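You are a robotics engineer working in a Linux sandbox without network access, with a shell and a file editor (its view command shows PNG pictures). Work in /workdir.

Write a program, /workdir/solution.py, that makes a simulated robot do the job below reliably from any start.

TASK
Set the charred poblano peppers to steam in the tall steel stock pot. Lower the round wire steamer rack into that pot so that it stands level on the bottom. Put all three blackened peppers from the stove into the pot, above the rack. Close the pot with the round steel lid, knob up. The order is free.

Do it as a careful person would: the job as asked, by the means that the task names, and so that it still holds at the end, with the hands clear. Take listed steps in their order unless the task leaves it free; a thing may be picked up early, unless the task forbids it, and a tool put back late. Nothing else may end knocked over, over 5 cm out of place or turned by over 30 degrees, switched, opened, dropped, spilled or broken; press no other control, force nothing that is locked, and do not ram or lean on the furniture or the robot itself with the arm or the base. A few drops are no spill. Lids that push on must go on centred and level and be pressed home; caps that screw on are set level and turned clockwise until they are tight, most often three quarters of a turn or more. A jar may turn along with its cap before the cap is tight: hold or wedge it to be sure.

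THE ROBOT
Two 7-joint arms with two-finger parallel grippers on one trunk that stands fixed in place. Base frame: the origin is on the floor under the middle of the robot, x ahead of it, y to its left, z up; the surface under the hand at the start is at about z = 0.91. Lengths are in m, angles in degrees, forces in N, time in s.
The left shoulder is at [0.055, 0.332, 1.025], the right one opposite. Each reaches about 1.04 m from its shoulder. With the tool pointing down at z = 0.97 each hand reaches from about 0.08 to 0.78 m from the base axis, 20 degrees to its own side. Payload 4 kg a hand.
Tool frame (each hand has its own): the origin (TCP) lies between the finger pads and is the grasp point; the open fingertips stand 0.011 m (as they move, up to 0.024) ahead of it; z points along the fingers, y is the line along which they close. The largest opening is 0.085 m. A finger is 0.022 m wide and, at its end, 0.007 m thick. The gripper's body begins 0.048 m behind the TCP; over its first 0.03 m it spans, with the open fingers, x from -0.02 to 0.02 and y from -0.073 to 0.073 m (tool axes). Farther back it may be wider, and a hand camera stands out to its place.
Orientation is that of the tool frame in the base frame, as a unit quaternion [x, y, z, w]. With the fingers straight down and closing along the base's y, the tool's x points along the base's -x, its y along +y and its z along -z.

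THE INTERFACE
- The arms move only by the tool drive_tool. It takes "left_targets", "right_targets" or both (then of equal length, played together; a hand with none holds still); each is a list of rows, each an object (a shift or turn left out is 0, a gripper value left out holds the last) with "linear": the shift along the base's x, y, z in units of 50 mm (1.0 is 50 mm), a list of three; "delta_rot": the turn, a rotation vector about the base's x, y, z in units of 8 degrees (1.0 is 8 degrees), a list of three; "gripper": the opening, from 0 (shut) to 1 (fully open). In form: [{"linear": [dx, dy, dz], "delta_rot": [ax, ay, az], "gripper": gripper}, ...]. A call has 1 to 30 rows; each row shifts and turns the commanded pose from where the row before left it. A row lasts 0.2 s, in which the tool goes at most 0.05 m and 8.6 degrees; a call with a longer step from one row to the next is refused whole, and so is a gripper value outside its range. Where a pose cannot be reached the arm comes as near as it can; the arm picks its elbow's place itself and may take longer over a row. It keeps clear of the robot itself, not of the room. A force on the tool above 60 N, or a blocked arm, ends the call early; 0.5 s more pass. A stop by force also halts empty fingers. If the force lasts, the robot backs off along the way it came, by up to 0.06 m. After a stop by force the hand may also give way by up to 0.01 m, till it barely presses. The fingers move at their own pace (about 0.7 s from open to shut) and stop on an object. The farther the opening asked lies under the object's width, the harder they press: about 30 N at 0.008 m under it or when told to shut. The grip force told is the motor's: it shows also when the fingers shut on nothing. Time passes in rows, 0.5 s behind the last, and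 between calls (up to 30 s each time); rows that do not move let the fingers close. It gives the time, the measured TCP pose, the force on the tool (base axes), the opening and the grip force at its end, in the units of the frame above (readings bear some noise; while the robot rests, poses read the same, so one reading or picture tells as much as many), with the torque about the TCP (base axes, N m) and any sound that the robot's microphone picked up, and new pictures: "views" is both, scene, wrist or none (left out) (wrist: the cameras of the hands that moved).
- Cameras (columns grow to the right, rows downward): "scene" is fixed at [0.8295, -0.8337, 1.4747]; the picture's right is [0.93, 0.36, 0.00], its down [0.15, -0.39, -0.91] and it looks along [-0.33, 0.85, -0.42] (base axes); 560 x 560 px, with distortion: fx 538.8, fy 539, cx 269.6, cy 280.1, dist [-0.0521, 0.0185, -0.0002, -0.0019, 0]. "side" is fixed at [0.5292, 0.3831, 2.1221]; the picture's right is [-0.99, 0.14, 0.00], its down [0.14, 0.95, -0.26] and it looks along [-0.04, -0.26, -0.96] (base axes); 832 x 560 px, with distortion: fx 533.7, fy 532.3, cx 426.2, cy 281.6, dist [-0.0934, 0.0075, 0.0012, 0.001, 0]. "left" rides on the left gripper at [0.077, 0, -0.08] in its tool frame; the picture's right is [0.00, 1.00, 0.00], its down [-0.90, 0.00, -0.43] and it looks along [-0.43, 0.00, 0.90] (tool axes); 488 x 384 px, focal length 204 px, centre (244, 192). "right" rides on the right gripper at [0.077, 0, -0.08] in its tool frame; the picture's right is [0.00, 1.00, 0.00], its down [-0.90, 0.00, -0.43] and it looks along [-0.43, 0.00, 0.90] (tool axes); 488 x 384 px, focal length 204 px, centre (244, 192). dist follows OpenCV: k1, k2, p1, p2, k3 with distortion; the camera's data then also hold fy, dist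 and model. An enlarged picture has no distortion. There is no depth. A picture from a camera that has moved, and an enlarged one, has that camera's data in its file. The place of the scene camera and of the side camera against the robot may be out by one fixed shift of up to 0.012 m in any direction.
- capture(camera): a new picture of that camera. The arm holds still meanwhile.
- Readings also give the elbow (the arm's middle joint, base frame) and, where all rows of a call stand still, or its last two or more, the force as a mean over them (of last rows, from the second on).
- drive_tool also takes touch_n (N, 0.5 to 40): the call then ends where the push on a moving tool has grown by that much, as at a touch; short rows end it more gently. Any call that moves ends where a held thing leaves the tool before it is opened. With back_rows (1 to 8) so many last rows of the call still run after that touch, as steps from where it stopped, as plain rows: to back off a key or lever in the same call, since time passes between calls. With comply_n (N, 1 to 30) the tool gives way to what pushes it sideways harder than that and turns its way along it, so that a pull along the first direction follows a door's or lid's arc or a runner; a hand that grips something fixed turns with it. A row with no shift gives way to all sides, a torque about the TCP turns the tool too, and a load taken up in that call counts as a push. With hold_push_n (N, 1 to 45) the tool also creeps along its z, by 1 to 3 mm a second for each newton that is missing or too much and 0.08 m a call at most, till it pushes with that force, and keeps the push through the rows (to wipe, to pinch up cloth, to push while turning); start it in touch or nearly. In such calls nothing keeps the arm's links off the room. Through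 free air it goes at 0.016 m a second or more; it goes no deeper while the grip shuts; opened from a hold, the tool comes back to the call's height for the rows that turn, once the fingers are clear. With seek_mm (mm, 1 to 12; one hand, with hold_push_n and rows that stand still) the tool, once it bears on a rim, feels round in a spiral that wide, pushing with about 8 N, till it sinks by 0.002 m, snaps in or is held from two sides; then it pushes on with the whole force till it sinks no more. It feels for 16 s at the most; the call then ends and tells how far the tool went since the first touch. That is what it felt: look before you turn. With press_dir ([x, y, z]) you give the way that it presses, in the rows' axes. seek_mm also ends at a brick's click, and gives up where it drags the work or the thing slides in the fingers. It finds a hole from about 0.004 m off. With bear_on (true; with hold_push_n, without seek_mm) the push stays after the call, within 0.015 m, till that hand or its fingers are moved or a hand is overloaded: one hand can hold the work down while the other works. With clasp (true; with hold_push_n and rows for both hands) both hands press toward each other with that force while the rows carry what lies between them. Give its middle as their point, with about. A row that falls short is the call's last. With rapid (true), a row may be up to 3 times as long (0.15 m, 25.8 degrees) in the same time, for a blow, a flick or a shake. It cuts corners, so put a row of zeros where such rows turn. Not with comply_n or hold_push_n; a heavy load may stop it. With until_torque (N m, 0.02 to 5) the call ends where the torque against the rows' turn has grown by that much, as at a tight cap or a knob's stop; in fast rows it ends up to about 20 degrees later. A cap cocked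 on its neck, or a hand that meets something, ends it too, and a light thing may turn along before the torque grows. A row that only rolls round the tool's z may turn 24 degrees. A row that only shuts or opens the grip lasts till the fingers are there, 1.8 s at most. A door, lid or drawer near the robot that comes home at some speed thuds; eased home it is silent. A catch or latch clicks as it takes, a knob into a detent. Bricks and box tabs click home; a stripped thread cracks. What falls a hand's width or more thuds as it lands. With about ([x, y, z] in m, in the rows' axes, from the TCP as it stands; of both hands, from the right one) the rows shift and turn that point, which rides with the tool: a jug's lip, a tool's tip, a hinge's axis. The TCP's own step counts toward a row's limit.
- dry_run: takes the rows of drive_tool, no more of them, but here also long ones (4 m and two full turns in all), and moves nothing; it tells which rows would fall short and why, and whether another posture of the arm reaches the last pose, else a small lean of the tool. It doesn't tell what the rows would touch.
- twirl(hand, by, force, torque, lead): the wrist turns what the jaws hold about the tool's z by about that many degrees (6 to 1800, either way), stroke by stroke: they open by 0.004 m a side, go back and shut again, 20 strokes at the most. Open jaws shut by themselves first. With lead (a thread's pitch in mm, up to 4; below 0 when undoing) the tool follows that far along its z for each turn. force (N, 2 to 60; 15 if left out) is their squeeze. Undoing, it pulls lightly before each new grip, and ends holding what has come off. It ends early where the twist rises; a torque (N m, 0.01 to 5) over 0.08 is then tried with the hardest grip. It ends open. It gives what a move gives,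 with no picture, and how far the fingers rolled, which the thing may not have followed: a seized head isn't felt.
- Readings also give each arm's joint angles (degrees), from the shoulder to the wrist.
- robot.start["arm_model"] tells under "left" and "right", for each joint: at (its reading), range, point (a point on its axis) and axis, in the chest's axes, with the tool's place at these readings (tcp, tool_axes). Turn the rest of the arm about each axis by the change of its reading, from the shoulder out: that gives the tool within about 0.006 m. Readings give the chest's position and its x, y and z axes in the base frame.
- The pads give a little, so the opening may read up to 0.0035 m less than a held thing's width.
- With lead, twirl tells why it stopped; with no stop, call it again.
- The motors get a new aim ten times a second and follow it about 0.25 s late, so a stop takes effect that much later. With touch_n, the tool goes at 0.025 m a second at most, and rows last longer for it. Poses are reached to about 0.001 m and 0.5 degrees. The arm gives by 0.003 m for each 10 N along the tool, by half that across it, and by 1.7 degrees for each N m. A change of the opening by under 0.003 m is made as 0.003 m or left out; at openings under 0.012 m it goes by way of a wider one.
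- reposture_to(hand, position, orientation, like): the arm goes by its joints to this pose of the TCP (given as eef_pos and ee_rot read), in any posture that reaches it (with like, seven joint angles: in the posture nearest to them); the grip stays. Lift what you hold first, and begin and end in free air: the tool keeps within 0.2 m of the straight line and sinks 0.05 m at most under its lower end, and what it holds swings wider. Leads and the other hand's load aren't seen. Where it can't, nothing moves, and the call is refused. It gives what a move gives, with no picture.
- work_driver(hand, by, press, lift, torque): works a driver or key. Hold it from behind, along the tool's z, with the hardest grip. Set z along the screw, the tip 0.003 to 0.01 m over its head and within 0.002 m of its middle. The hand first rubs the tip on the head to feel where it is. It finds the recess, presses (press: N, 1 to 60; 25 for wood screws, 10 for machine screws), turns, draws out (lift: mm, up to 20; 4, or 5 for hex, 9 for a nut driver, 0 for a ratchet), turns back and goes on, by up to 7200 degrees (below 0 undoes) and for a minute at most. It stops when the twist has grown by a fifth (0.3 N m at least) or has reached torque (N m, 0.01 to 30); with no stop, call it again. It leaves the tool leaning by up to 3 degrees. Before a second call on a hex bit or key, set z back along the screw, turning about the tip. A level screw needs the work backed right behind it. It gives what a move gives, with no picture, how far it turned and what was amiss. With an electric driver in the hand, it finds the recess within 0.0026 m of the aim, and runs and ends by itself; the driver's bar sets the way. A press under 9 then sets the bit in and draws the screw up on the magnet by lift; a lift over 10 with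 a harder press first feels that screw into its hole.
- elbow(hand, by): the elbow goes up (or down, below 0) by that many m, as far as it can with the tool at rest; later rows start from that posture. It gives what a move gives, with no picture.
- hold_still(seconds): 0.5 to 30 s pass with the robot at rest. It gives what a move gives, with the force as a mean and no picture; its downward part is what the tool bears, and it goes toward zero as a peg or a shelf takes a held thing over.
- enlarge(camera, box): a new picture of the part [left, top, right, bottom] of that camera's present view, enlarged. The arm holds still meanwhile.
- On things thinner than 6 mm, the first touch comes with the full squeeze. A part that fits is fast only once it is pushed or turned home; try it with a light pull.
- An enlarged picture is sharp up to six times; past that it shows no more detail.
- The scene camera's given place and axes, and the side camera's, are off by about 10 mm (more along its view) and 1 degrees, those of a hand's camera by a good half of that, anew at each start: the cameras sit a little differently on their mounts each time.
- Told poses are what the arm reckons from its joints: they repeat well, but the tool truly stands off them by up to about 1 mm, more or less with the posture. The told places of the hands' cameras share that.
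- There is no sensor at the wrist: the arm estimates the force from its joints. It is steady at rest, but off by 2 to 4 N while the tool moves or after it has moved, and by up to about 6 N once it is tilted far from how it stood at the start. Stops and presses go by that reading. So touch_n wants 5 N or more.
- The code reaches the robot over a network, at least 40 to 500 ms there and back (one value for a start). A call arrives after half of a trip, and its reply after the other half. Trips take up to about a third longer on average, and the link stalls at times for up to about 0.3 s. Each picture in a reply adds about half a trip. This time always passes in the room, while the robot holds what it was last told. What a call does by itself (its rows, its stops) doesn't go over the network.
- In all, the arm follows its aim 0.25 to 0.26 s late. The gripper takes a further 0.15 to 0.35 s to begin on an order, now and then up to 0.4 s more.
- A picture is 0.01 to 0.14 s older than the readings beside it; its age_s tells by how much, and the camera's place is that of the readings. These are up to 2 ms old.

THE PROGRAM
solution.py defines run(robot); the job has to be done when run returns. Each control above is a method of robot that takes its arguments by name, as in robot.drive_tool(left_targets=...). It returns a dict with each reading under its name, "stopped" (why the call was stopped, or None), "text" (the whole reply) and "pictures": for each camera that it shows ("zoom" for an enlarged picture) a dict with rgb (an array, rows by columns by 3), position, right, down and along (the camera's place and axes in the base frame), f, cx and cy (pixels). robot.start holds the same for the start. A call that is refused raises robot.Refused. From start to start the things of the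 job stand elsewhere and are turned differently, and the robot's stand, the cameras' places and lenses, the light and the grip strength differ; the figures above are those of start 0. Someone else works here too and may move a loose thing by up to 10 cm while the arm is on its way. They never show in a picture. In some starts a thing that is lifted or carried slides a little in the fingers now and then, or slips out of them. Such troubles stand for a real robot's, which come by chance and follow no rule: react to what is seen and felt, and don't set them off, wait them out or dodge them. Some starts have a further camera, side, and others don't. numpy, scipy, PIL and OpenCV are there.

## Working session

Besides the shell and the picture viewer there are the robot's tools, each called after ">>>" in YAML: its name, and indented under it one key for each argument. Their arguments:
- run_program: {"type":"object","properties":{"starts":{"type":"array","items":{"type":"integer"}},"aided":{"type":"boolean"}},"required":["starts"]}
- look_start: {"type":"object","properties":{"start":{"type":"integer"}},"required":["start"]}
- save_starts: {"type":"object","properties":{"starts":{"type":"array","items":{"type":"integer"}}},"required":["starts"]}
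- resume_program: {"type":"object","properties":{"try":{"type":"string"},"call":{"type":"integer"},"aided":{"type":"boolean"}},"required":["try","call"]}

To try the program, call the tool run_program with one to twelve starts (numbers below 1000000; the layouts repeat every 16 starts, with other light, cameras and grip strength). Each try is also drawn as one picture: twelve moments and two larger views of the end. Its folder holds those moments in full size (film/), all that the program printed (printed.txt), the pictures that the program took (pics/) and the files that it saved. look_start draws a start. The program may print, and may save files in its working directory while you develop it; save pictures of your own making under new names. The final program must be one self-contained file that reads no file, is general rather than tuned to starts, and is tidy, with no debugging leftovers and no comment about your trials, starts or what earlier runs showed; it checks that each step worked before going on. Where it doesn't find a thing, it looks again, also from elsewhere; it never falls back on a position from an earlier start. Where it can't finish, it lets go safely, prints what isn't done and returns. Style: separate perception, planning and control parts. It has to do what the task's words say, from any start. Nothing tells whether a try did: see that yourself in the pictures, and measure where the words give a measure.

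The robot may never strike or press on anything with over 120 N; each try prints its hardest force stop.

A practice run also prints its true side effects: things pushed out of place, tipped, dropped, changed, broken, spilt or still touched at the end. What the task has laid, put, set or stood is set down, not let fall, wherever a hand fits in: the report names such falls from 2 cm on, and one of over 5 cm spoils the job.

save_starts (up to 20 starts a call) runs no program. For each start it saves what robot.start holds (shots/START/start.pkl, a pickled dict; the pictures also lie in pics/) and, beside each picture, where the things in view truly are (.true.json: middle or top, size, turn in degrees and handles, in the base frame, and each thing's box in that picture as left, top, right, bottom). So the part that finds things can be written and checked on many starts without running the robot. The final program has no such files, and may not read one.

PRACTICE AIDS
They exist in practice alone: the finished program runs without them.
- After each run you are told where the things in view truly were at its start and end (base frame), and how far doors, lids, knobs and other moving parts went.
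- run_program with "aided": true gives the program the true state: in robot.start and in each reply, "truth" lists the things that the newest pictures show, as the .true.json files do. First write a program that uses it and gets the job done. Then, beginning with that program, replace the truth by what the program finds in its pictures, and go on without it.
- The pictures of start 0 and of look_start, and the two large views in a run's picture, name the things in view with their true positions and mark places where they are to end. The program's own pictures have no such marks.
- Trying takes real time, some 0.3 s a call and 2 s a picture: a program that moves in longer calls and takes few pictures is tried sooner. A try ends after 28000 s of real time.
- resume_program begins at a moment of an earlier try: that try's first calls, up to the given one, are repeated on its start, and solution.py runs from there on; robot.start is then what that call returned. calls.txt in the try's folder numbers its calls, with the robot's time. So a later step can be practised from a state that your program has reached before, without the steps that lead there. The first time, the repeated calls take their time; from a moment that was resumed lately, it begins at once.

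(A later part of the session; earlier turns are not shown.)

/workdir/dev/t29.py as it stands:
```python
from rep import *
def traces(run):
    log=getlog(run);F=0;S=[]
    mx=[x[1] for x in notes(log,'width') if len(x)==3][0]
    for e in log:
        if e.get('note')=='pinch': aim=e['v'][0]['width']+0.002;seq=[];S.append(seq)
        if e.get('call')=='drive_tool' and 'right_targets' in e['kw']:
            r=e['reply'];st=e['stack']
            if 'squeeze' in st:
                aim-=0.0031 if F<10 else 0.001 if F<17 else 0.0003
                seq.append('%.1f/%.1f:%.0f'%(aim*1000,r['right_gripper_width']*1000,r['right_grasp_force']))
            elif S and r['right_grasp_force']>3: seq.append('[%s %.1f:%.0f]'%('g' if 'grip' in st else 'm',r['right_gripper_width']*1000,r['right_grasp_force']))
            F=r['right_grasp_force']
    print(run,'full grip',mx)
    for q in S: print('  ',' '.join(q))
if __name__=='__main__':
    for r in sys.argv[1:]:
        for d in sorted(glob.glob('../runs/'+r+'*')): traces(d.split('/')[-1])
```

>>> run_program:
  starts: [2010,2011,36,41,51,33,49,44,43,48,56,46]
  aided: true

```text
start 2010: the program ran to its end; ended at 621 s after 313 calls; force stops 0; side effects: none; picture: runs/043_start2010/film.png
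truly, at the start (base frame, m): steamer rack middle [0.767, 0.232, 0.931], turned 86.0 degrees; tamale pot top [0.55, -0.03, 0.917], turned 0.0 degrees; charred poblano pepper middle [0.601, -0.347, 0.968], turned 70.0 degrees; tamale pot middle [0.55, -0.03, 1.008], turned 0.0 degrees; charred poblano pepper middle [0.663, -0.315, 0.964], turned 73.0 degrees; charred poblano pepper middle [0.635, -0.434, 0.972], turned -144.0 degrees; tamale pot lid middle [0.462, 0.343, 0.942], turned -5.0 degrees; left rear burner knob middle [0.364, -0.355, 0.832], turned to 128.0 degrees (shut 0.0, open 170.0); burner cap middle [0.6, -0.375, 0.93], turned -90.0 degrees; left front burner knob middle [0.364, -0.245, 0.832], turned to 128.0 degrees (shut 0.0, open 170.0); oven dial middle [0.364, -0.55, 0.832], turned to 0.0 degrees (shut 0.0, open 270.0); burner grate middle [0.715, -0.375, 0.93], turned -90.0 degrees; tongs middle [0.457, 0.672, 0.927], turned 0.0 degrees
truly, at the end (base frame, m): steamer rack middle [0.55, -0.03, 0.936], turned 144.0 degrees; tamale pot top [0.55, -0.03, 0.917], turned 0.0 degrees; charred poblano pepper middle [0.544, -0.077, 0.973], turned 66.0 degrees; tamale pot middle [0.55, -0.03, 1.008], turned 0.0 degrees; charred poblano pepper middle [0.516, -0.01, 0.974], turned 10.0 degrees; charred poblano pepper middle [0.575, -0.012, 0.996], turned 166.0 degrees; tamale pot lid middle [0.55, -0.029, 1.126], turned -55.0 degrees; burner cap middle [0.6, -0.375, 0.93], turned -90.0 degrees; left rear burner knob middle [0.364, -0.355, 0.832], turned to 128.0 degrees (shut 0.0, open 170.0); tongs middle [0.457, 0.672, 0.927], turned 0.0 degrees; oven dial middle [0.364, -0.55, 0.832], turned to 0.0 degrees (shut 0.0, open 270.0); burner grate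 middle [0.715, -0.375, 0.93], turned -90.0 degrees; left front burner knob middle [0.364, -0.245, 0.832], turned to 128.0 degrees (shut 0.0, open 170.0)
truly, parts that move: left rear burner knob turns from 0 (shut) to 170 (open) degrees: 128 at the start, 128 to 128 on the way, 128 at the end; left front burner knob turns from 0 (shut) to 170 (open) degrees: 128 at the start, 128 to 128 on the way, 128 at the end; oven dial turns from 0 (shut) to 270 (open) degrees: 0 at the start, 0 to 0 on the way, 0 at the end; dial turns from 0 (shut) to 355 (open) degrees: 0 at the start, 0 to 0 on the way, 0 at the end; top drawer slides from 0 (shut) to 475 (open) mm: 0 at the start, 0 to 0 on the way, 0 at the end; second drawer slides from 0 (shut) to 475 (open) mm: 0 at the start, 0 to 0 on the way, 0 at the end
Looking again, as the thing to take has moved.
The peppers lie on the rack in the pot, and the lid is on.

start 2011: the program ran to its end; ended at 703 s after 408 calls; force stops 0; side effects: none; picture: runs/043_start2011/film.png
truly, at the start (base frame, m): steamer rack middle [0.83, 0.27, 0.931], turned -90.0 degrees; tamale pot top [0.494, 0.052, 0.917], turned 87.0 degrees; charred poblano pepper middle [0.651, -0.247, 0.968], turned 70.0 degrees; tamale pot middle [0.494, 0.052, 1.008], turned 87.0 degrees; charred poblano pepper middle [0.713, -0.215, 0.964], turned 73.0 degrees; charred poblano pepper middle [0.685, -0.334, 0.972], turned -144.0 degrees; tamale pot lid middle [0.499, 0.411, 0.942], turned -15.0 degrees; left rear burner knob middle [0.414, -0.255, 0.832], turned to 128.0 degrees (shut 0.0, open 170.0); oven dial middle [0.414, -0.45, 0.832], turned to 0.0 degrees (shut 0.0, open 270.0); burner cap middle [0.65, -0.275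, 0.93], turned -90.0 degrees; left front burner knob middle [0.414, -0.145, 0.832], turned to 128.0 degrees (shut 0.0, open 170.0); right rear burner knob middle [0.414, -0.645, 0.832], turned to 128.0 degrees (shut 0.0, open 170.0); burner grate middle [0.765, -0.275, 0.93], turned -90.0 degrees; burner cap middle [0.65, -0.625, 0.93], turned -90.0 degrees
truly, at the end (base frame, m): steamer rack middle [0.489, 0.048, 0.936], turned -31.0 degrees; tamale pot top [0.494, 0.052, 0.917], turned 87.0 degrees; charred poblano pepper middle [0.514, 0.008, 0.973], turned 114.0 degrees; tamale pot middle [0.494, 0.052, 1.008], turned 87.0 degrees; charred poblano pepper middle [0.442, 0.06, 0.974], turned 24.0 degrees; charred poblano pepper middle [0.548, 0.077, 0.976], turned -69.0 degrees; tamale pot lid middle [0.494, 0.052, 1.126], turned -60.0 degrees; oven dial middle [0.414, -0.45, 0.832], turned to 0.0 degrees (shut 0.0, open 270.0); burner cap middle [0.65, -0.275, 0.93], turned -90.0 degrees; left rear burner knob middle [0.414, -0.255, 0.832], turned to 128.0 degrees (shut 0.0, open 170.0); burner cap middle [0.65, -0.625, 0.93], turned -90.0 degrees
truly, parts that move: left rear burner knob turns from 0 (shut) to 170 (open) degrees: 128 at the start, 128 to 128 on the way, 128 at the end; oven dial turns from 0 (shut) to 270 (open) degrees: 0 at the start, 0 to 0 on the way, 0 at the end; left front burner knob turns from 0 (shut) to 170 (open) degrees: 128 at the start, 128 to 128 on the way, 128 at the end; right rear burner knob turns from 0 (shut) to 170 (open) degrees: 128 at the start, 128 to 128 on the way, 128 at the end; top drawer slides from 0 (shut) to 475 (open) mm: 0 at the start, 0 to 0 on the way, 0 at the end; dial turns from 0 (shut) to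 355 (open) degrees: 0 at the start, 0 to 0 on the way, 0 at the end
Looking again, as the right arm stopped: stopped in row 13 (right hand): the held thing left the tool; the commanded pose is now the measured one.
Looking again, as the left arm stopped: stopped in row 7 (left hand): the held thing left the tool; the commanded pose is now the measured one.
The peppers lie on the rack in the pot, and the lid is on.

start 36: the program ran to its end; ended at 552 s after 292 calls; force stops 0; side effects: none; picture: runs/043_start36/film.png
truly, at the start (base frame, m): steamer rack middle [0.716, 0.31, 0.931], turned -108.0 degrees; tamale pot top [0.55, 0.02, 0.917], turned 0.0 degrees; charred poblano pepper middle [0.601, -0.297, 0.968], turned 70.0 degrees; tamale pot middle [0.55, 0.02, 1.008], turned 0.0 degrees; charred poblano pepper middle [0.663, -0.265, 0.964], turned 73.0 degrees; charred poblano pepper middle [0.635, -0.384, 0.972], turned -144.0 degrees; tamale pot lid middle [0.436, 0.372, 0.942], turned -85.0 degrees; left rear burner knob middle [0.364, -0.305, 0.832], turned to 128.0 degrees (shut 0.0, open 170.0); burner cap middle [0.6, -0.325, 0.93], turned -90.0 degrees; left front burner knob middle [0.364, -0.195, 0.832], turned to 128.0 degrees (shut 0.0, open 170.0); oven dial middle [0.364, -0.5, 0.832], turned to 0.0 degrees (shut 0.0, open 270.0); burner grate middle [0.715, -0.325, 0.93], turned -90.0 degrees; tongs middle [0.457, 0.722, 0.927], turned 0.0 degrees
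truly, at the end (base frame, m): steamer rack middle [0.55, 0.02, 0.936], turned 147.0 degrees; tamale pot top [0.55, 0.02, 0.917], turned 0.0 degrees; charred poblano pepper middle [0.504, 0.01, 0.973], turned -4.0 degrees; tamale pot middle [0.55, 0.02, 1.008], turned 0.0 degrees; charred poblano pepper middle [0.558, 0.066, 0.974], turned -66.0 degrees; charred poblano pepper middle [0.593, 0.008, 0.989], turned -136.0 degrees; tamale pot lid middle [0.55, 0.019, 1.126], turned -125.0 degrees; burner cap middle [0.6, -0.325, 0.93], turned -90.0 degrees; left rear burner knob middle [0.364, -0.305, 0.832], turned to 128.0 degrees (shut 0.0, open 170.0); burner grate middle [0.715, -0.325, 0.93], turned -90.0 degrees; tongs middle [0.457, 0.722, 0.927], turned 0.0 degrees; burner cap middle [0.6, -0.675, 0.93], turned -90.0 degrees; left front burner knob middle [0.364, -0.195, 0.832], turned to 128.0 degrees (shut 0.0, open 170.0)
truly, parts that move: left rear burner knob turns from 0 (shut) to 170 (open) degrees: 128 at the start, 128 to 128 on the way, 128 at the end; left front burner knob turns from 0 (shut) to 170 (open) degrees: 128 at the start, 128 to 128 on the way, 128 at the end; oven dial turns from 0 (shut) to 270 (open) degrees: 0 at the start, 0 to 0 on the way, 0 at the end; top drawer slides from 0 (shut) to 475 (open) mm: 0 at the start, 0 to 0 on the way, 0 at the end; dial turns from 0 (shut) to 355 (open) degrees: 0 at the start, 0 to 0 on the way, 0 at the end; second drawer slides from 0 (shut) to 475 (open) mm: 0 at the start, 0 to 0 on the way, 0 at the end
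The peppers lie on the rack in the pot, and the lid is on.

start 41: the program ran to its end; ended at 604 s after 326 calls; force stops 0; side effects: none; picture: runs/043_start41/film.png
truly, at the start (base frame, m): steamer rack middle [0.78, 0.17, 0.931], turned -90.0 degrees; tamale pot top [0.55, -0.03, 0.917], turned 0.0 degrees; charred poblano pepper middle [0.601, -0.347, 0.968], turned 70.0 degrees; tamale pot middle [0.55, -0.03, 1.008], turned 0.0 degrees; charred poblano pepper middle [0.663, -0.315, 0.964], turned 73.0 degrees; charred poblano pepper middle [0.635, -0.434, 0.972], turned -144.0 degrees; tamale pot lid middle [0.472, 0.3, 0.942], turned -62.0 degrees; left rear burner knob middle [0.364, -0.355, 0.832], turned to 128.0 degrees (shut 0.0, open 170.0); burner cap middle [0.6, -0.375, 0.93], turned -90.0 degrees; left front burner knob middle [0.364, -0.245, 0.832], turned to 128.0 degrees (shut 0.0, open 170.0); oven dial middle [0.364, -0.55, 0.832], turned to 0.0 degrees (shut 0.0, open 270.0); burner grate middle [0.715, -0.375, 0.93], turned -90.0 degrees; tongs middle [0.457, 0.672, 0.927], turned 0.0 degrees
truly, at the end (base frame, m): steamer rack middle [0.549, -0.029, 0.936], turned -36.0 degrees; tamale pot top [0.55, -0.03, 0.917], turned 0.0 degrees; charred poblano pepper middle [0.502, -0.031, 0.973], turned 6.0 degrees; tamale pot middle [0.55, -0.03, 1.008], turned 0.0 degrees; charred poblano pepper middle [0.594, -0.061, 0.974], turned 103.0 degrees; charred poblano pepper middle [0.561, 0.009, 0.988], turned -180.0 degrees; tamale pot lid middle [0.55, -0.031, 1.126], turned -95.0 degrees; burner cap middle [0.6, -0.375, 0.93], turned -90.0 degrees; left rear burner knob middle [0.364, -0.355, 0.832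], turned to 128.0 degrees (shut 0.0, open 170.0); tongs middle [0.457, 0.672, 0.927], turned 0.0 degrees; burner grate middle [0.715, -0.375, 0.93], turned -90.0 degrees; left front burner knob middle [0.364, -0.245, 0.832], turned to 128.0 degrees (shut 0.0, open 170.0)
truly, parts that move: left rear burner knob turns from 0 (shut) to 170 (open) degrees: 128 at the start, 128 to 128 on the way, 128 at the end; left front burner knob turns from 0 (shut) to 170 (open) degrees: 128 at the start, 128 to 128 on the way, 128 at the end; oven dial turns from 0 (shut) to 270 (open) degrees: 0 at the start, 0 to 0 on the way, 0 at the end; dial turns from 0 (shut) to 355 (open) degrees: 0 at the start, 0 to 0 on the way, 0 at the end
Looking again, as the fingers met something.
The peppers lie on the rack in the pot, and the lid is on.

start 51: the program ran to its end; ended at 641 s after 305 calls; force stops 0; side effects: none; picture: runs/043_start51/film.png
truly, at the start (base frame, m): steamer rack middle [0.78, 0.17, 0.931], turned -90.0 degrees; tamale pot top [0.55, -0.03, 0.917], turned 0.0 degrees; charred poblano pepper middle [0.601, -0.347, 0.968], turned 70.0 degrees; tamale pot middle [0.55, -0.03, 1.008], turned 0.0 degrees; charred poblano pepper middle [0.663, -0.315, 0.964], turned 73.0 degrees; charred poblano pepper middle [0.635, -0.434, 0.972], turned -144.0 degrees; tamale pot lid middle [0.507, 0.282, 0.942], turned 161.0 degrees; left rear burner knob middle [0.364, -0.355, 0.832], turned to 128.0 degrees (shut 0.0, open 170.0); burner cap middle [0.6, -0.375, 0.93], turned -90.0 degrees; left front burner knob middle [0.364, -0.245, 0.832], turned to 128.0 degrees (shut 0.0, open 170.0); oven dial middle [0.364, -0.55, 0.832], turned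 to 0.0 degrees (shut 0.0, open 270.0); burner grate middle [0.715, -0.375, 0.93], turned -90.0 degrees; tongs middle [0.457, 0.672, 0.927], turned 0.0 degrees
truly, at the end (base frame, m): steamer rack middle [0.55, -0.029, 0.936], turned -36.0 degrees; tamale pot top [0.55, -0.03, 0.917], turned 0.0 degrees; charred poblano pepper middle [0.512, -0.05, 0.973], turned 0.0 degrees; tamale pot middle [0.55, -0.03, 1.008], turned 0.0 degrees; charred poblano pepper middle [0.546, 0.009, 0.974], turned -52.0 degrees; charred poblano pepper middle [0.591, -0.035, 0.993], turned 127.0 degrees; tamale pot lid middle [0.55, -0.029, 1.126], turned 131.0 degrees; burner cap middle [0.6, -0.375, 0.93], turned -90.0 degrees; left rear burner knob middle [0.364, -0.355, 0.832], turned to 128.0 degrees (shut 0.0, open 170.0); tongs middle [0.457, 0.672, 0.927], turned 0.0 degrees; oven dial middle [0.364, -0.55, 0.832], turned to 0.0 degrees (shut 0.0, open 270.0); burner grate middle [0.715, -0.375, 0.93], turned -90.0 degrees; left front burner knob middle [0.364, -0.245, 0.832], turned to 128.0 degrees (shut 0.0, open 170.0)
truly, parts that move: left rear burner knob turns from 0 (shut) to 170 (open) degrees: 128 at the start, 128 to 128 on the way, 128 at the end; left front burner knob turns from 0 (shut) to 170 (open) degrees: 128 at the start, 128 to 128 on the way, 128 at the end; oven dial turns from 0 (shut) to 270 (open) degrees: 0 at the start, 0 to 0 on the way, 0 at the end; dial turns from 0 (shut) to 355 (open) degrees: 0 at the start, 0 to 0 on the way, 0 at the end
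The peppers lie on the rack in the pot, and the lid is on.

start 33: the program ran to its end; ended at 525 s after 319 calls; force stops 0; side effects: none; picture: runs/043_start33/film.png
truly, at the start (base frame, m): steamer rack middle [0.809, 0.208, 0.931], turned 88.0 degrees; tamale pot top [0.498, 0.065, 0.917], turned 76.0 degrees; charred poblano pepper middle [0.601, -0.297, 0.968], turned 70.0 degrees; tamale pot middle [0.498, 0.065, 1.008], turned 76.0 degrees; charred poblano pepper middle [0.663, -0.265, 0.964], turned 73.0 degrees; charred poblano pepper middle [0.635, -0.384, 0.972], turned -144.0 degrees; tamale pot lid middle [0.451, 0.419, 0.942], turned -95.0 degrees; left rear burner knob middle [0.364, -0.305, 0.832], turned to 128.0 degrees (shut 0.0, open 170.0); burner cap middle [0.6, -0.325, 0.93], turned -90.0 degrees; left front burner knob middle [0.364, -0.195, 0.832], turned to 128.0 degrees (shut 0.0, open 170.0); oven dial middle [0.364, -0.5, 0.832], turned to 0.0 degrees (shut 0.0, open 270.0); burner grate middle [0.715, -0.325, 0.93], turned -90.0 degrees; tongs middle [0.457, 0.722, 0.927], turned 0.0 degrees
truly, at the end (base frame, m): steamer rack middle [0.497, 0.065, 0.936], turned 149.0 degrees; tamale pot top [0.498, 0.065, 0.917], turned 76.0 degrees; charred poblano pepper middle [0.497, 0.019, 0.973], turned 76.0 degrees; tamale pot middle [0.498, 0.065, 1.008], turned 76.0 degrees; charred poblano pepper middle [0.483, 0.103, 0.974], turned -10.0 degrees; charred poblano pepper middle [0.538, 0.069, 0.997], turned -143.0 degrees; tamale pot lid middle [0.498, 0.067, 1.126], turned -139.0 degrees; burner cap middle [0.6, -0.325, 0.93], turned -90.0 degrees; left rear burner knob middle [0.364, -0.305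, 0.832], turned to 128.0 degrees (shut 0.0, open 170.0); burner grate middle [0.715, -0.325, 0.93], turned -90.0 degrees; tongs middle [0.457, 0.722, 0.927], turned 0.0 degrees; burner cap middle [0.6, -0.675, 0.93], turned -90.0 degrees; left front burner knob middle [0.364, -0.195, 0.832], turned to 128.0 degrees (shut 0.0, open 170.0)
truly, parts that move: left rear burner knob turns from 0 (shut) to 170 (open) degrees: 128 at the start, 128 to 128 on the way, 128 at the end; left front burner knob turns from 0 (shut) to 170 (open) degrees: 128 at the start, 128 to 128 on the way, 128 at the end; oven dial turns from 0 (shut) to 270 (open) degrees: 0 at the start, 0 to 0 on the way, 0 at the end; top drawer slides from 0 (shut) to 475 (open) mm: 0 at the start, 0 to 0 on the way, 0 at the end; dial turns from 0 (shut) to 355 (open) degrees: 0 at the start, 0 to 0 on the way, 0 at the end
The peppers lie on the rack in the pot, and the lid is on.

start 49: the program ran to its end; ended at 550 s after 312 calls; force stops 0; side effects: none; picture: runs/043_start49/film.png
truly, at the start (base frame, m): steamer rack middle [0.809, 0.208, 0.931], turned 88.0 degrees; tamale pot top [0.498, 0.065, 0.917], turned 76.0 degrees; charred poblano pepper middle [0.601, -0.297, 0.968], turned 70.0 degrees; tamale pot middle [0.498, 0.065, 1.008], turned 76.0 degrees; charred poblano pepper middle [0.663, -0.265, 0.964], turned 73.0 degrees; charred poblano pepper middle [0.635, -0.384, 0.972], turned -144.0 degrees; tamale pot lid middle [0.451, 0.419, 0.942], turned -95.0 degrees; left rear burner knob middle [0.364, -0.305, 0.832], turned to 128.0 degrees (shut 0.0, open 170.0); burner cap middle [0.6, -0.325, 0.93], turned -90.0 degrees; left front burner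 knob middle [0.364, -0.195, 0.832], turned to 128.0 degrees (shut 0.0, open 170.0); oven dial middle [0.364, -0.5, 0.832], turned to 0.0 degrees (shut 0.0, open 270.0); burner grate middle [0.715, -0.325, 0.93], turned -90.0 degrees; tongs middle [0.457, 0.722, 0.927], turned 0.0 degrees
truly, at the end (base frame, m): steamer rack middle [0.496, 0.064, 0.936], turned 148.0 degrees; tamale pot top [0.498, 0.065, 0.917], turned 76.0 degrees; charred poblano pepper middle [0.455, 0.038, 0.973], turned 32.0 degrees; tamale pot middle [0.498, 0.065, 1.008], turned 76.0 degrees; charred poblano pepper middle [0.547, 0.054, 0.974], turned 126.0 degrees; charred poblano pepper middle [0.481, 0.1, 0.987], turned -151.0 degrees; tamale pot lid middle [0.499, 0.064, 1.126], turned -139.0 degrees; burner cap middle [0.6, -0.325, 0.93], turned -90.0 degrees; left rear burner knob middle [0.364, -0.305, 0.832], turned to 128.0 degrees (shut 0.0, open 170.0); burner grate middle [0.715, -0.325, 0.93], turned -90.0 degrees; tongs middle [0.457, 0.722, 0.927], turned 0.0 degrees; burner cap middle [0.6, -0.675, 0.93], turned -90.0 degrees; left front burner knob middle [0.364, -0.195, 0.832], turned to 128.0 degrees (shut 0.0, open 170.0)
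truly, parts that move: left rear burner knob turns from 0 (shut) to 170 (open) degrees: 128 at the start, 128 to 128 on the way, 128 at the end; left front burner knob turns from 0 (shut) to 170 (open) degrees: 128 at the start, 128 to 128 on the way, 128 at the end; oven dial turns from 0 (shut) to 270 (open) degrees: 0 at the start, 0 to 0 on the way, 0 at the end; top drawer slides from 0 (shut) to 475 (open) mm: 0 at the start, 0 to 0 on the way, 0 at the end; dial turns from 0 (shut) to 355 (open) degrees: 0 at the start, 0 to 0 on the way, 0 at the end; second drawer slides from 0 (shut) to 475 (open) mm: 0 at the start, 0 to 0 on the way, 0 at the end
The peppers lie on the rack in the pot, and the lid is on.

start 44: the program ran to its end; ended at 626 s after 303 calls; force stops 0; side effects: none; picture: runs/043_start44/film.png
truly, at the start (base frame, m): steamer rack middle [0.759, 0.347, 0.931], turned -87.0 degrees; tamale pot top [0.728, 0.011, 0.917], turned -13.0 degrees; charred poblano pepper middle [0.601, -0.297, 0.968], turned 70.0 degrees; tamale pot middle [0.728, 0.011, 1.008], turned -13.0 degrees; charred poblano pepper middle [0.663, -0.265, 0.964], turned 73.0 degrees; charred poblano pepper middle [0.635, -0.384, 0.972], turned -144.0 degrees; tamale pot lid middle [0.45, 0.317, 0.942], turned 1.0 degrees; left rear burner knob middle [0.364, -0.305, 0.832], turned to 128.0 degrees (shut 0.0, open 170.0); burner cap middle [0.6, -0.325, 0.93], turned -90.0 degrees; left front burner knob middle [0.364, -0.195, 0.832], turned to 128.0 degrees (shut 0.0, open 170.0); oven dial middle [0.364, -0.5, 0.832], turned to 0.0 degrees (shut 0.0, open 270.0); burner grate middle [0.715, -0.325, 0.93], turned -90.0 degrees; tongs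 middle [0.457, 0.722, 0.927], turned 0.0 degrees
truly, at the end (base frame, m): steamer rack middle [0.727, 0.011, 0.936], turned -35.0 degrees; tamale pot top [0.728, 0.011, 0.917], turned -12.0 degrees; charred poblano pepper middle [0.778, -0.013, 0.973], turned 137.0 degrees; tamale pot middle [0.728, 0.011, 1.008], turned -12.0 degrees; charred poblano pepper middle [0.714, 0.051, 0.974], turned 6.0 degrees; charred poblano pepper middle [0.744, 0.009, 1.006], turned -120.0 degrees; tamale pot lid middle [0.728, 0.011, 1.126], turned -22.0 degrees; burner cap middle [0.6, -0.325, 0.93], turned -90.0 degrees; left rear burner knob middle [0.364, -0.305, 0.832], turned to 128.0 degrees (shut 0.0, open 170.0); burner grate middle [0.715, -0.325, 0.93], turned -90.0 degrees; tongs middle [0.457, 0.722, 0.927], turned 0.0 degrees; burner cap middle [0.6, -0.675, 0.93], turned -90.0 degrees; left front burner knob middle [0.364, -0.195, 0.832], turned to 128.0 degrees (shut 0.0, open 170.0)
truly, parts that move: left rear burner knob turns from 0 (shut) to 170 (open) degrees: 128 at the start, 128 to 128 on the way, 128 at the end; left front burner knob turns from 0 (shut) to 170 (open) degrees: 128 at the start, 128 to 128 on the way, 128 at the end; oven dial turns from 0 (shut) to 270 (open) degrees: 0 at the start, 0 to 0 on the way, 0 at the end; top drawer slides from 0 (shut) to 475 (open) mm: 0 at the start, 0 to 0 on the way, 0 at the end; dial turns from 0 (shut) to 355 (open) degrees: 0 at the start, 0 to 0 on the way, 0 at the end; kitchen scale tare button slides from 0 (shut) to 2 (open) mm: -0 at the start, -0 to -0 on the way, -0 at the end; second drawer slides from 0 (shut) to 475 (open) mm: 0 at the start, 0 to 0 on the way, 0 at the end
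The peppers lie on the rack in the pot, and the lid is on.

start 43: the program ran to its end; ended at 557 s after 315 calls; force stops 0; side effects: none; picture: runs/043_start43/film.png
truly, at the start (base frame, m): steamer rack middle [0.83, 0.27, 0.931], turned -90.0 degrees; tamale pot top [0.494, 0.052, 0.917], turned 87.0 degrees; charred poblano pepper middle [0.651, -0.247, 0.968], turned 70.0 degrees; tamale pot middle [0.494, 0.052, 1.008], turned 87.0 degrees; charred poblano pepper middle [0.713, -0.215, 0.964], turned 73.0 degrees; charred poblano pepper middle [0.685, -0.334, 0.972], turned -144.0 degrees; tamale pot lid middle [0.499, 0.411, 0.942], turned -15.0 degrees; left rear burner knob middle [0.414, -0.255, 0.832], turned to 128.0 degrees (shut 0.0, open 170.0); oven dial middle [0.414, -0.45, 0.832], turned to 0.0 degrees (shut 0.0, open 270.0); burner cap middle [0.65, -0.275, 0.93], turned -90.0 degrees; left front burner knob middle [0.414, -0.145, 0.832], turned to 128.0 degrees (shut 0.0, open 170.0); right rear burner knob middle [0.414, -0.645, 0.832], turned to 128.0 degrees (shut 0.0, open 170.0); burner grate middle [0.765, -0.275, 0.93], turned -90.0 degrees; burner cap middle [0.65, -0.625, 0.93], turned -90.0 degrees
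truly, at the end (base frame, m): steamer rack middle [0.493, 0.052, 0.936], turned -33.0 degrees; tamale pot top [0.494, 0.052, 0.917], turned 87.0 degrees; charred poblano pepper middle [0.522, 0.018, 0.973], turned 113.0 degrees; tamale pot middle [0.494, 0.052, 1.008], turned 87.0 degrees; charred poblano pepper middle [0.45, 0.051, 0.974], turned 42.0 degrees; charred poblano pepper middle [0.535, 0.059, 1.0], turned -163.0 degrees; tamale pot lid middle [0.494, 0.051, 1.126], turned -58.0 degrees; oven dial middle [0.414, -0.45, 0.832], turned to 0.0 degrees (shut 0.0, open 270.0); burner cap middle [0.65, -0.275, 0.93], turned -90.0 degrees; left rear burner knob middle [0.414, -0.255, 0.832], turned to 128.0 degrees (shut 0.0, open 170.0); burner cap middle [0.65, -0.625, 0.93], turned -90.0 degrees; burner grate middle [0.765, -0.275, 0.93], turned -90.0 degrees
truly, parts that move: left rear burner knob turns from 0 (shut) to 170 (open) degrees: 128 at the start, 128 to 128 on the way, 128 at the end; oven dial turns from 0 (shut) to 270 (open) degrees: 0 at the start, 0 to 0 on the way, 0 at the end; left front burner knob turns from 0 (shut) to 170 (open) degrees: 128 at the start, 128 to 128 on the way, 128 at the end; right rear burner knob turns from 0 (shut) to 170 (open) degrees: 128 at the start, 128 to 128 on the way, 128 at the end; top drawer slides from 0 (shut) to 475 (open) mm: 0 at the start, 0 to 0 on the way, 0 at the end; dial turns from 0 (shut) to 355 (open) degrees: 0 at the start, 0 to 0 on the way, 0 at the end
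The peppers lie on the rack in the pot, and the lid is on.

start 48: the program ran to its end; ended at 500 s after 305 calls; force stops 0; side effects: none; picture: runs/043_start48/film.png
truly, at the start (base frame, m): steamer rack middle [0.73, 0.27, 0.931], turned -90.0 degrees; tamale pot top [0.5, 0.07, 0.917], turned 0.0 degrees; charred poblano pepper middle [0.551, -0.247, 0.968], turned 70.0 degrees; tamale pot middle [0.5, 0.07, 1.008], turned 0.0 degrees; charred poblano pepper middle [0.613, -0.215, 0.964], turned 73.0 degrees; charred poblano pepper middle [0.585, -0.334, 0.972], turned -144.0 degrees; tamale pot lid middle [0.449, 0.434, 0.942], turned 178.0 degrees; burner cap middle [0.55, -0.275, 0.93], turned -90.0 degrees; left rear burner knob middle [0.314, -0.255, 0.832], turned to 128.0 degrees (shut 0.0, open 170.0); oven dial middle [0.314, -0.45, 0.832], turned to 0.0 degrees (shut 0.0, open 270.0); burner grate middle [0.665, -0.275, 0.93], turned -90.0 degrees; left front burner knob middle [0.314, -0.145, 0.832], turned to 128.0 degrees (shut 0.0, open 170.0); burner cap middle [0.55, -0.625, 0.93], turned -90.0 degrees; top drawer middle [0.528, 0.165, 0.78], slid to 0.0 (shut 0.0, open 0.475); spoon rest middle [0.703, -0.458, 0.924], turned -1.0 degrees; right rear burner knob middle [0.314, -0.645, 0.832], turned to 128.0 degrees (shut 0.0, open 170.0)
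truly, at the end (base frame, m): steamer rack middle [0.5, 0.07, 0.936], turned 150.0 degrees; tamale pot top [0.5, 0.07, 0.917], turned 0.0 degrees; charred poblano pepper middle [0.526, 0.028, 0.973], turned 125.0 degrees; tamale pot middle [0.5, 0.07, 1.008], turned 0.0 degrees; charred poblano pepper middle [0.461, 0.089, 0.974], turned 20.0 degrees; charred poblano pepper middle [0.526, 0.084, 0.999], turned -133.0 degrees; tamale pot lid middle [0.5, 0.069, 1.126], turned 133.0 degrees; burner cap middle [0.55, -0.275, 0.93], turned -90.0 degrees; burner cap middle [0.55, -0.625, 0.93], turned -90.0 degrees; burner grate middle [0.665, -0.275, 0.93], turned -90.0 degrees; oven dial middle [0.314, -0.45, 0.832], turned to 0.0 degrees (shut 0.0, open 270.0); burner grate middle [0.665, -0.625, 0.93], turned -90.0 degrees; left rear burner knob middle [0.314, -0.255, 0.832], turned to 128.0 degrees (shut 0.0, open 170.0); spoon rest middle [0.703, -0.458, 0.924], turned -1.0 degrees; right rear burner knob middle [0.314, -0.645, 0.832], turned to 128.0 degrees (shut 0.0, open 170.0)
truly, parts that move: left rear burner knob turns from 0 (shut) to 170 (open) degrees: 128 at the start, 128 to 128 on the way, 128 at the end; oven dial turns from 0 (shut) to 270 (open) degrees: 0 at the start, 0 to 0 on the way, 0 at the end; left front burner knob turns from 0 (shut) to 170 (open) degrees: 128 at the start, 128 to 128 on the way, 128 at the end; top drawer slides from 0 (shut) to 475 (open) mm: 0 at the start, 0 to 0 on the way, 0 at the end; right rear burner knob turns from 0 (shut) to 170 (open) degrees: 128 at the start, 128 to 128 on the way, 128 at the end; dial turns from 0 (shut) to 355 (open) degrees: 0 at the start, 0 to 0 on the way, 0 at the end
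The peppers lie on the rack in the pot, and the lid is on.

start 56: the program ran to its end; ended at 486 s after 299 calls; force stops 0; side effects: none; picture: runs/043_start56/film.png
truly, at the start (base frame, m): steamer rack middle [0.831, 0.185, 0.931], turned 179.0 degrees; tamale pot top [0.551, -0.031, 0.918], turned -179.0 degrees; charred poblano pepper middle [0.651, -0.297, 0.968], turned 70.0 degrees; tamale pot middle [0.551, -0.03, 1.009], turned -179.0 degrees; charred poblano pepper middle [0.713, -0.265, 0.964], turned 73.0 degrees; charred poblano pepper middle [0.685, -0.384, 0.972], turned -144.0 degrees; tamale pot lid middle [0.543, 0.345, 0.942], turned -154.0 degrees; left rear burner knob middle [0.414, -0.305, 0.832], turned to 128.0 degrees (shut 0.0, open 170.0); left front burner knob middle [0.414, -0.195, 0.832], turned to 128.0 degrees (shut 0.0, open 170.0); burner cap middle [0.65, -0.325, 0.93], turned -90.0 degrees; oven dial middle [0.414, -0.5, 0.832], turned to 0.0 degrees (shut 0.0, open 270.0); burner grate middle [0.765, -0.325, 0.93], turned -90.0 degrees
truly, at the end (base frame, m): steamer rack middle [0.549, -0.031, 0.937], turned 143.0 degrees; tamale pot top [0.551, -0.031, 0.918], turned -179.0 degrees; charred poblano pepper middle [0.511, -0.048, 0.974], turned 1.0 degrees; tamale pot middle [0.551, -0.03, 1.009], turned -179.0 degrees; charred poblano pepper middle [0.547, 0.009, 0.974], turned -53.0 degrees; charred poblano pepper middle [0.584, -0.036, 0.997], turned -168.0 degrees; tamale pot lid middle [0.55, -0.029, 1.127], turned 170.0 degrees; burner cap middle [0.65, -0.325, 0.93], turned -90.0 degrees; oven dial middle [0.414, -0.5, 0.832], turned to 0.0 degrees (shut 0.0, open 270.0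); left rear burner knob middle [0.414, -0.305, 0.832], turned to 128.0 degrees (shut 0.0, open 170.0); tongs middle [0.507, 0.722, 0.927], turned 0.0 degrees; left front burner knob middle [0.414, -0.195, 0.832], turned to 128.0 degrees (shut 0.0, open 170.0); burner grate middle [0.765, -0.325, 0.93], turned -90.0 degrees; burner cap middle [0.65, -0.675, 0.93], turned -90.0 degrees
truly, parts that move: left rear burner knob turns from 0 (shut) to 170 (open) degrees: 128 at the start, 128 to 128 on the way, 128 at the end; left front burner knob turns from 0 (shut) to 170 (open) degrees: 128 at the start, 128 to 128 on the way, 128 at the end; oven dial turns from 0 (shut) to 270 (open) degrees: 0 at the start, 0 to 0 on the way, 0 at the end; top drawer slides from 0 (shut) to 475 (open) mm: 0 at the start, 0 to 0 on the way, 0 at the end; dial turns from 0 (shut) to 355 (open) degrees: 0 at the start, 0 to 0 on the way, 0 at the end
The peppers lie on the rack in the pot, and the lid is on.

start 46: the program ran to its end; ended at 553 s after 338 calls; force stops 0; side effects: none; picture: runs/043_start46/film.png
truly, at the start (base frame, m): steamer rack middle [0.828, 0.136, 0.931], turned 102.0 degrees; tamale pot top [0.528, 0.028, 0.918], turned 176.0 degrees; charred poblano pepper middle [0.651, -0.247, 0.968], turned 70.0 degrees; tamale pot middle [0.528, 0.029, 1.008], turned 176.0 degrees; charred poblano pepper middle [0.713, -0.215, 0.964], turned 73.0 degrees; charred poblano pepper middle [0.685, -0.334, 0.972], turned -144.0 degrees; tamale pot lid middle [0.506, 0.427, 0.942], turned -174.0 degrees; left rear burner knob middle [0.414, -0.255, 0.832], turned to 128.0 degrees (shut 0.0, open 170.0); oven dial middle [0.414, -0.45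, 0.832], turned to 0.0 degrees (shut 0.0, open 270.0); burner cap middle [0.65, -0.275, 0.93], turned -90.0 degrees; left front burner knob middle [0.414, -0.145, 0.832], turned to 128.0 degrees (shut 0.0, open 170.0); right rear burner knob middle [0.414, -0.645, 0.832], turned to 128.0 degrees (shut 0.0, open 170.0); burner grate middle [0.765, -0.275, 0.93], turned -90.0 degrees; burner cap middle [0.65, -0.625, 0.93], turned -90.0 degrees
truly, at the end (base frame, m): steamer rack middle [0.525, 0.029, 0.937], turned 147.0 degrees; tamale pot top [0.528, 0.028, 0.918], turned 176.0 degrees; charred poblano pepper middle [0.484, 0.016, 0.974], turned 39.0 degrees; tamale pot middle [0.528, 0.029, 1.008], turned 176.0 degrees; charred poblano pepper middle [0.559, 0.006, 0.975], turned 106.0 degrees; charred poblano pepper middle [0.505, 0.079, 0.987], turned -159.0 degrees; tamale pot lid middle [0.53, 0.028, 1.127], turned 140.0 degrees; oven dial middle [0.414, -0.45, 0.832], turned to 0.0 degrees (shut 0.0, open 270.0); burner cap middle [0.65, -0.275, 0.93], turned -90.0 degrees; left rear burner knob middle [0.414, -0.255, 0.832], turned to 128.0 degrees (shut 0.0, open 170.0); burner cap middle [0.65, -0.625, 0.93], turned -90.0 degrees; right rear burner knob middle [0.414, -0.645, 0.832], turned to 128.0 degrees (shut 0.0, open 170.0)
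truly, parts that move: left rear burner knob turns from 0 (shut) to 170 (open) degrees: 128 at the start, 128 to 128 on the way, 128 at the end; oven dial turns from 0 (shut) to 270 (open) degrees: 0 at the start, 0 to 0 on the way, 0 at the end; left front burner knob turns from 0 (shut) to 170 (open) degrees: 128 at the start, 128 to 128 on the way, 128 at the end; right rear burner knob turns from 0 (shut) to 170 (open) degrees: 128 at the start, 128 to 128 on the way, 128 at the end; top drawer slides from 0 (shut) to 475 (open) mm: 0 at the start, 0 to 0 on the way, 0 at the end; dial turns from 0 (shut) to 355 (open) degrees: 0 at the start, 0 to 0 on the way, 0 at the end
Looking again, as there is no pepper in the hand.
The peppers lie on the rack in the pot, and the lid is on.
```

```bash
cd /workdir/dev; python t29.py 043_start2011 043_start46 043_start2010 043_start41 043_start51 043_start48 2>&1 | cut -c1-600; python brief.py 043 | cut -c1-400
```

```text
043_start2011 full grip 40.2
   41.9/41.7:5 38.8/41.1:9 35.7/40.5:20 35.4/40.5:20 35.1/39.9:24 [m 39.9:23] [m 39.9:23] [m 39.9:23] [m 39.9:22] [m 39.6:22] [m 39.6:22] [m 39.6:22] [m 39.6:21] [m 39.6:22] [m 39.6:22]
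   54.9/54.1:0 51.8/51.7:5 48.7/50.8:8 45.6/49.6:18 45.3/49.6:18 45.0/49.1:23 [m 49.1:23] [m 49.1:22] [m 49.1:22] [m 49.1:22] [m 49.1:22] [m 49.1:22] [m 49.1:22] [m 49.1:22] [m 49.1:22] [m 49.1:23]
   76.9/77.2:0 73.8/74.8:2 70.7/72.8:5 67.6/71.6:16 66.6/71.2:19 66.3/71.2:19 66.0/70.7:22 [m 70.7:23] [m 70.7:22]
   75.9/76.0:5 72.8/73.6:7 69.7/71.6:11 68.7/71.6:11 67.7/70.4:12 66.7/70.0:17 66.4/70.0:18 66.1/70.0:17 65.8/70.0:17 65.5/69.5:20 65.2/69.5:19 64.9/69.5:22 [m 66.0:7] 61.8/61.5:0 58.7/58.8:1 55.6/56.4:1 52.5/52.9:1 49.4/48.8:3 46.3/46.1:1 43.2/43.5:4 40.1/41.7:7 37.0/39.6:13 36.0/39.3:13 35.0/38.4:15 34.0/38.1:20 33.7/38.1:20 33.4/37.6:20 33.1/37.6:20 32.8/37.6:20 32.5/37.6:20 32.2/37.6:20 31.9/37.6:20 31.6/37.2:23 [m 35.2:16] 30.6/35.2:23 [m 35.2:22] [m 35.2:22] [m 34.3:20] [m 34.3:20] 30.3/34.3:21 30.0/34.3:20 29.7/34.3:20 29.4/34.3:24 [m 34.3:24] [m 34.3:24] [m 34.3:24]
043_start46 full grip 35.8
   39.9/41.4:13 38.9/41.4:11 37.9/41.0:16 36.9/41.0:17 36.6/41.0:17 36.3/40.7:20 36.0/40.7:20 35.7/40.7:21 35.4/40.7:21 35.1/40.7:21 [m 40.7:21] [m 40.7:21] [m 40.7:22] [m 40.7:21] 34.8/40.7:21 [m 39.9:20] [m 39.9:20] 34.5/39.9:22 [m 39.9:21] [m 39.9:21] [m 39.9:21] [m 39.9:21]
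   52.9/53.2:1 49.8/51.3:6 46.7/50.2:16 45.7/49.8:20 45.4/49.8:20 45.1/49.8:20 44.8/49.8:20 44.5/49.8:20 44.2/49.8:20 43.9/49.8:22 [m 49.8:22] [m 49.8:21] [m 49.8:22] [m 49.8:22] [m 49.8:22] [m 49.8:22] [m 49.8:22] [m 49.8:22] [m 49.8:22] [m 49.8:22]
   76.9/76.8:4 73.8/75.6:5 70.7/74.1:14 69.7/74.1:16 68.7/73.3:20 68.4/73.3:19 68.1/73.3:19 67.8/73.3:19 67.5/73.3:21 [m 73.3:21] [m 73.3:21] [m 73.3:21] [m 73.3:21] 67.2/73.3:21 [m 71.8:20] [m 71.8:21] 66.9/71.8:21 63.8/65.4:0 60.7/61.2:0 57.6/57.4:0 54.5/54.3:0 51.4/51.7:0 48.3/48.3:0 45.2/45.6:0 42.1/42.6:0 39.0/39.5:0 35.9/36.5:0 32.8/32.3:0 29.7/29.6:0 26.6/26.2:0 23.5/23.6:0 20.4/20.5:0 17.3/17.5:0 14.2/14.4:0
043_start2010 full grip 42.4
   39.9/41.6:8 36.8/40.9:17 36.5/40.9:17 35.5/40.9:20 35.2/40.9:20 34.9/40.3:24 [m 40.3:24] [m 40.3:24] [m 40.3:24] [m 40.3:24] [m 40.3:25] [m 40.3:24] [m 40.3:24] [m 40.3:24] [m 40.3:24] [m 40.3:24]
   54.9/55.3:0 51.8/54.7:0 48.7/51.7:9 45.6/50.4:20 45.3/50.4:20 45.0/50.4:20 44.7/50.4:20 44.4/50.4:24 [m 50.4:24] [m 50.4:23] [m 50.4:23] [m 50.4:23] [m 50.4:24] [m 50.4:24] [m 50.4:24] [m 50.4:23] [m 50.4:23] [m 50.0:22]
   71.9/72.7:2 68.8/71.3:8 65.7/70.0:15 64.7/69.7:19 64.4/69.7:19 64.1/69.7:19 63.8/69.7:20 63.5/69.1:24 [m 69.1:23] [m 69.1:24] [m 69.1:23] [m 69.1:23] [m 69.1:23] [m 69.1:23] [m 69.1:23] [m 69.1:22] [m 69.1:23] [m 69.1:23]
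043_start41 full grip 42.3
   39.9/41.2:14 38.9/41.6:11 37.9/41.2:15 36.9/40.9:20 36.6/40.9:19 36.3/40.9:19 36.0/40.9:19 35.7/40.3:24 [m 40.3:23] [m 40.3:24] [m 40.3:23] [m 40.3:24] [m 40.3:23] [m 40.3:25] [m 40.3:23] [m 40.3:24] [m 40.3:24] [m 40.3:24]
   51.9/52.4:0 48.8/50.4:8 45.7/49.7:15 44.7/49.1:19 44.4/49.1:19 44.1/49.1:23 [m 49.1:24] [m 49.1:23] [m 49.1:23] [m 49.1:23] [m 49.1:24] [m 49.1:23] [m 49.1:23] [m 49.1:23] [m 49.1:23] [m 49.1:23]
   74.9/75.2:0 71.8/74.9:0 68.7/71.6:10 65.6/70.4:21 [m 70.0:21] [m 70.0:20] 65.3/70.0:21 65.0/70.0:21 64.7/70.0:21 [m 70.0:21] [m 70.0:21] 64.4/70.0:24 [m 70.0:24] [m 70.0:24] [m 70.0:24] [m 70.0:24] [m 70.0:24] [m 70.0:24]
043_start51 full grip 43.0
   39.9/41.3:7 36.8/40.6:16 35.8/40.2:20 35.5/40.2:20 35.2/40.2:24 [m 40.2:24] [m 40.2:24] [m 40.2:24] [m 40.2:25] [m 40.2:24] [m 40.2:25] [m 40.2:25] [m 40.2:24] [m 40.2:24] [m 40.2:24]
   54.9/55.4:0 51.8/52.3:2 48.7/50.7:10 45.6/49.9:20 45.3/49.9:20 45.0/49.9:20 44.7/49.9:20 44.4/49.5:24 [m 49.5:24] [m 49.5:24] [m 49.5:24] [m 49.5:24] [m 49.5:24] [m 49.5:24] [m 49.5:24] [m 49.5:24] [m 49.5:24] [m 49.5:24] [m 49.1:24]
   77.9/78.4:0 74.8/72.9:30 74.5/76.4:4 71.4/74.9:9 68.3/73.3:22 [m 73.3:22] [m 73.3:22] [m 73.3:22] [m 73.3:22] [m 73.3:23] [m 73.3:22] [m 73.3:22] [m 73.3:22] [m 73.3:22] [m 73.3:22]
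043_start48 full grip 25.9
   38.9/41.5:6 35.8/41.2:13 34.8/40.9:15 33.8/40.9:15 32.8/40.9:20 32.5/40.9:20 32.2/40.9:20 31.9/40.9:20 31.6/40.3:25 [m 40.3:24] [m 40.3:24] [m 40.3:25] [m 40.3:24] [m 40.3:24] [m 40.3:25] [m 40.0:23] [m 40.0:24] [m 40.0:24] [m 40.0:24]
   54.9/55.7:2 51.8/52.8:3 48.7/51.6:7 45.6/50.8:12 44.6/50.5:15 43.6/50.5:14 42.6/50.5:20 42.3/50.5:19 42.0/50.5:19 41.7/50.5:19 41.4/50.5:20 [m 49.9:18] 41.1/49.9:19 40.8/49.6:24 [m 49.6:25] [m 49.6:25] [m 49.6:24] [m 49.6:25] [m 49.6:25] [m 49.3:23] [m 49.3:24] [m 49.3:23] [m 49.3:24]
   77.9/78.3:0 74.8/76.8:5 71.7/75.7:10 68.6/74.8:14 67.6/74.8:14 66.6/74.5:19 66.3/74.5:19 66.0/74.5:19 65.7/74.5:18 65.4/73.9:24 [m 73.7:24] [m 73.7:24] [m 73.7:24] [m 73.7:24] [m 73.7:24] [m 73.7:24] [m 73.7:24] [m 73.7:24] [m 73.7:24] [m 72.8:22]
start2010 F25 cal194 g-2 r0.53 b0 g-4 b56 g-6 b129 g8 b539 [277 the thing to take has moved] insp-lid0.11 w2/0.31 g8
start2011 F24 cal131 T-1 g7 r0.45 b0 g1 b55 g-2 b149 <250 stop take_pepper  the held thing left the > [250 the right arm stopped: stopped in row 13 (right hand): the held thing ] b129 g28 b388 <373 stop take_round  the held thing left the > [373 the left arm stopped: stopped in row 7 (left hand): the held thing lef] w1/0.31 g7
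start33 F25 cal148 T2 g8 r0.40 b0 g-3 b48 g-2 b135 g8 b587 w1/0.31 g6
start36 F25 cal190 g0 r0.58 b0 g-3 b71 g-3 b140 g4 b495 w2/0.29 g7
start41 F25 cal192 T-1 <61 stop reach_for  the force on the tool ch> [61 the fingers met something] r0.04 g1 r0.59 b0 g-4 b53 g-4 b121 g9 b443 w4/0.29 g7
start43 F22 cal153 T-1 g1 r0.53 b3 g-8 b57 g-7 b183 g5 b563 w2/0.31 g6
start44 F24 cal162 g0 r0.54 b0 g-3 b59 g-2 b149 g4 b629 w7/0.33 g7
start46 F22 cal180 T5 g2 r0.63 b0 g-3 b52 g-3 b157 <270 stop lay_pepper  the held thing left the > g58 [288 there is no pepper in the hand] b458 hand(7mm 3deg 0.62) w9/0.24 g8
start48 F25 g0 r0.52 b1 g-4 b65 g-5 b149 g6 b605 w6/0.30 g6
start49 F32 T-1 g-1 r0.57 b0 g-5 b57 g-9 b135 g10 b487 w1/0.28 g6
start51 F30 cal138 T0 g-0 r0.50 b0 g-3 b55 g-2 b149 g4 b527 w0/0.32 g6
start56 F23 cal157 g-0 r0.56 b0 g-2 b56 g-2 b148 g4 b549 hand(11mm 5deg 0.53) w2/0.26 g10
```

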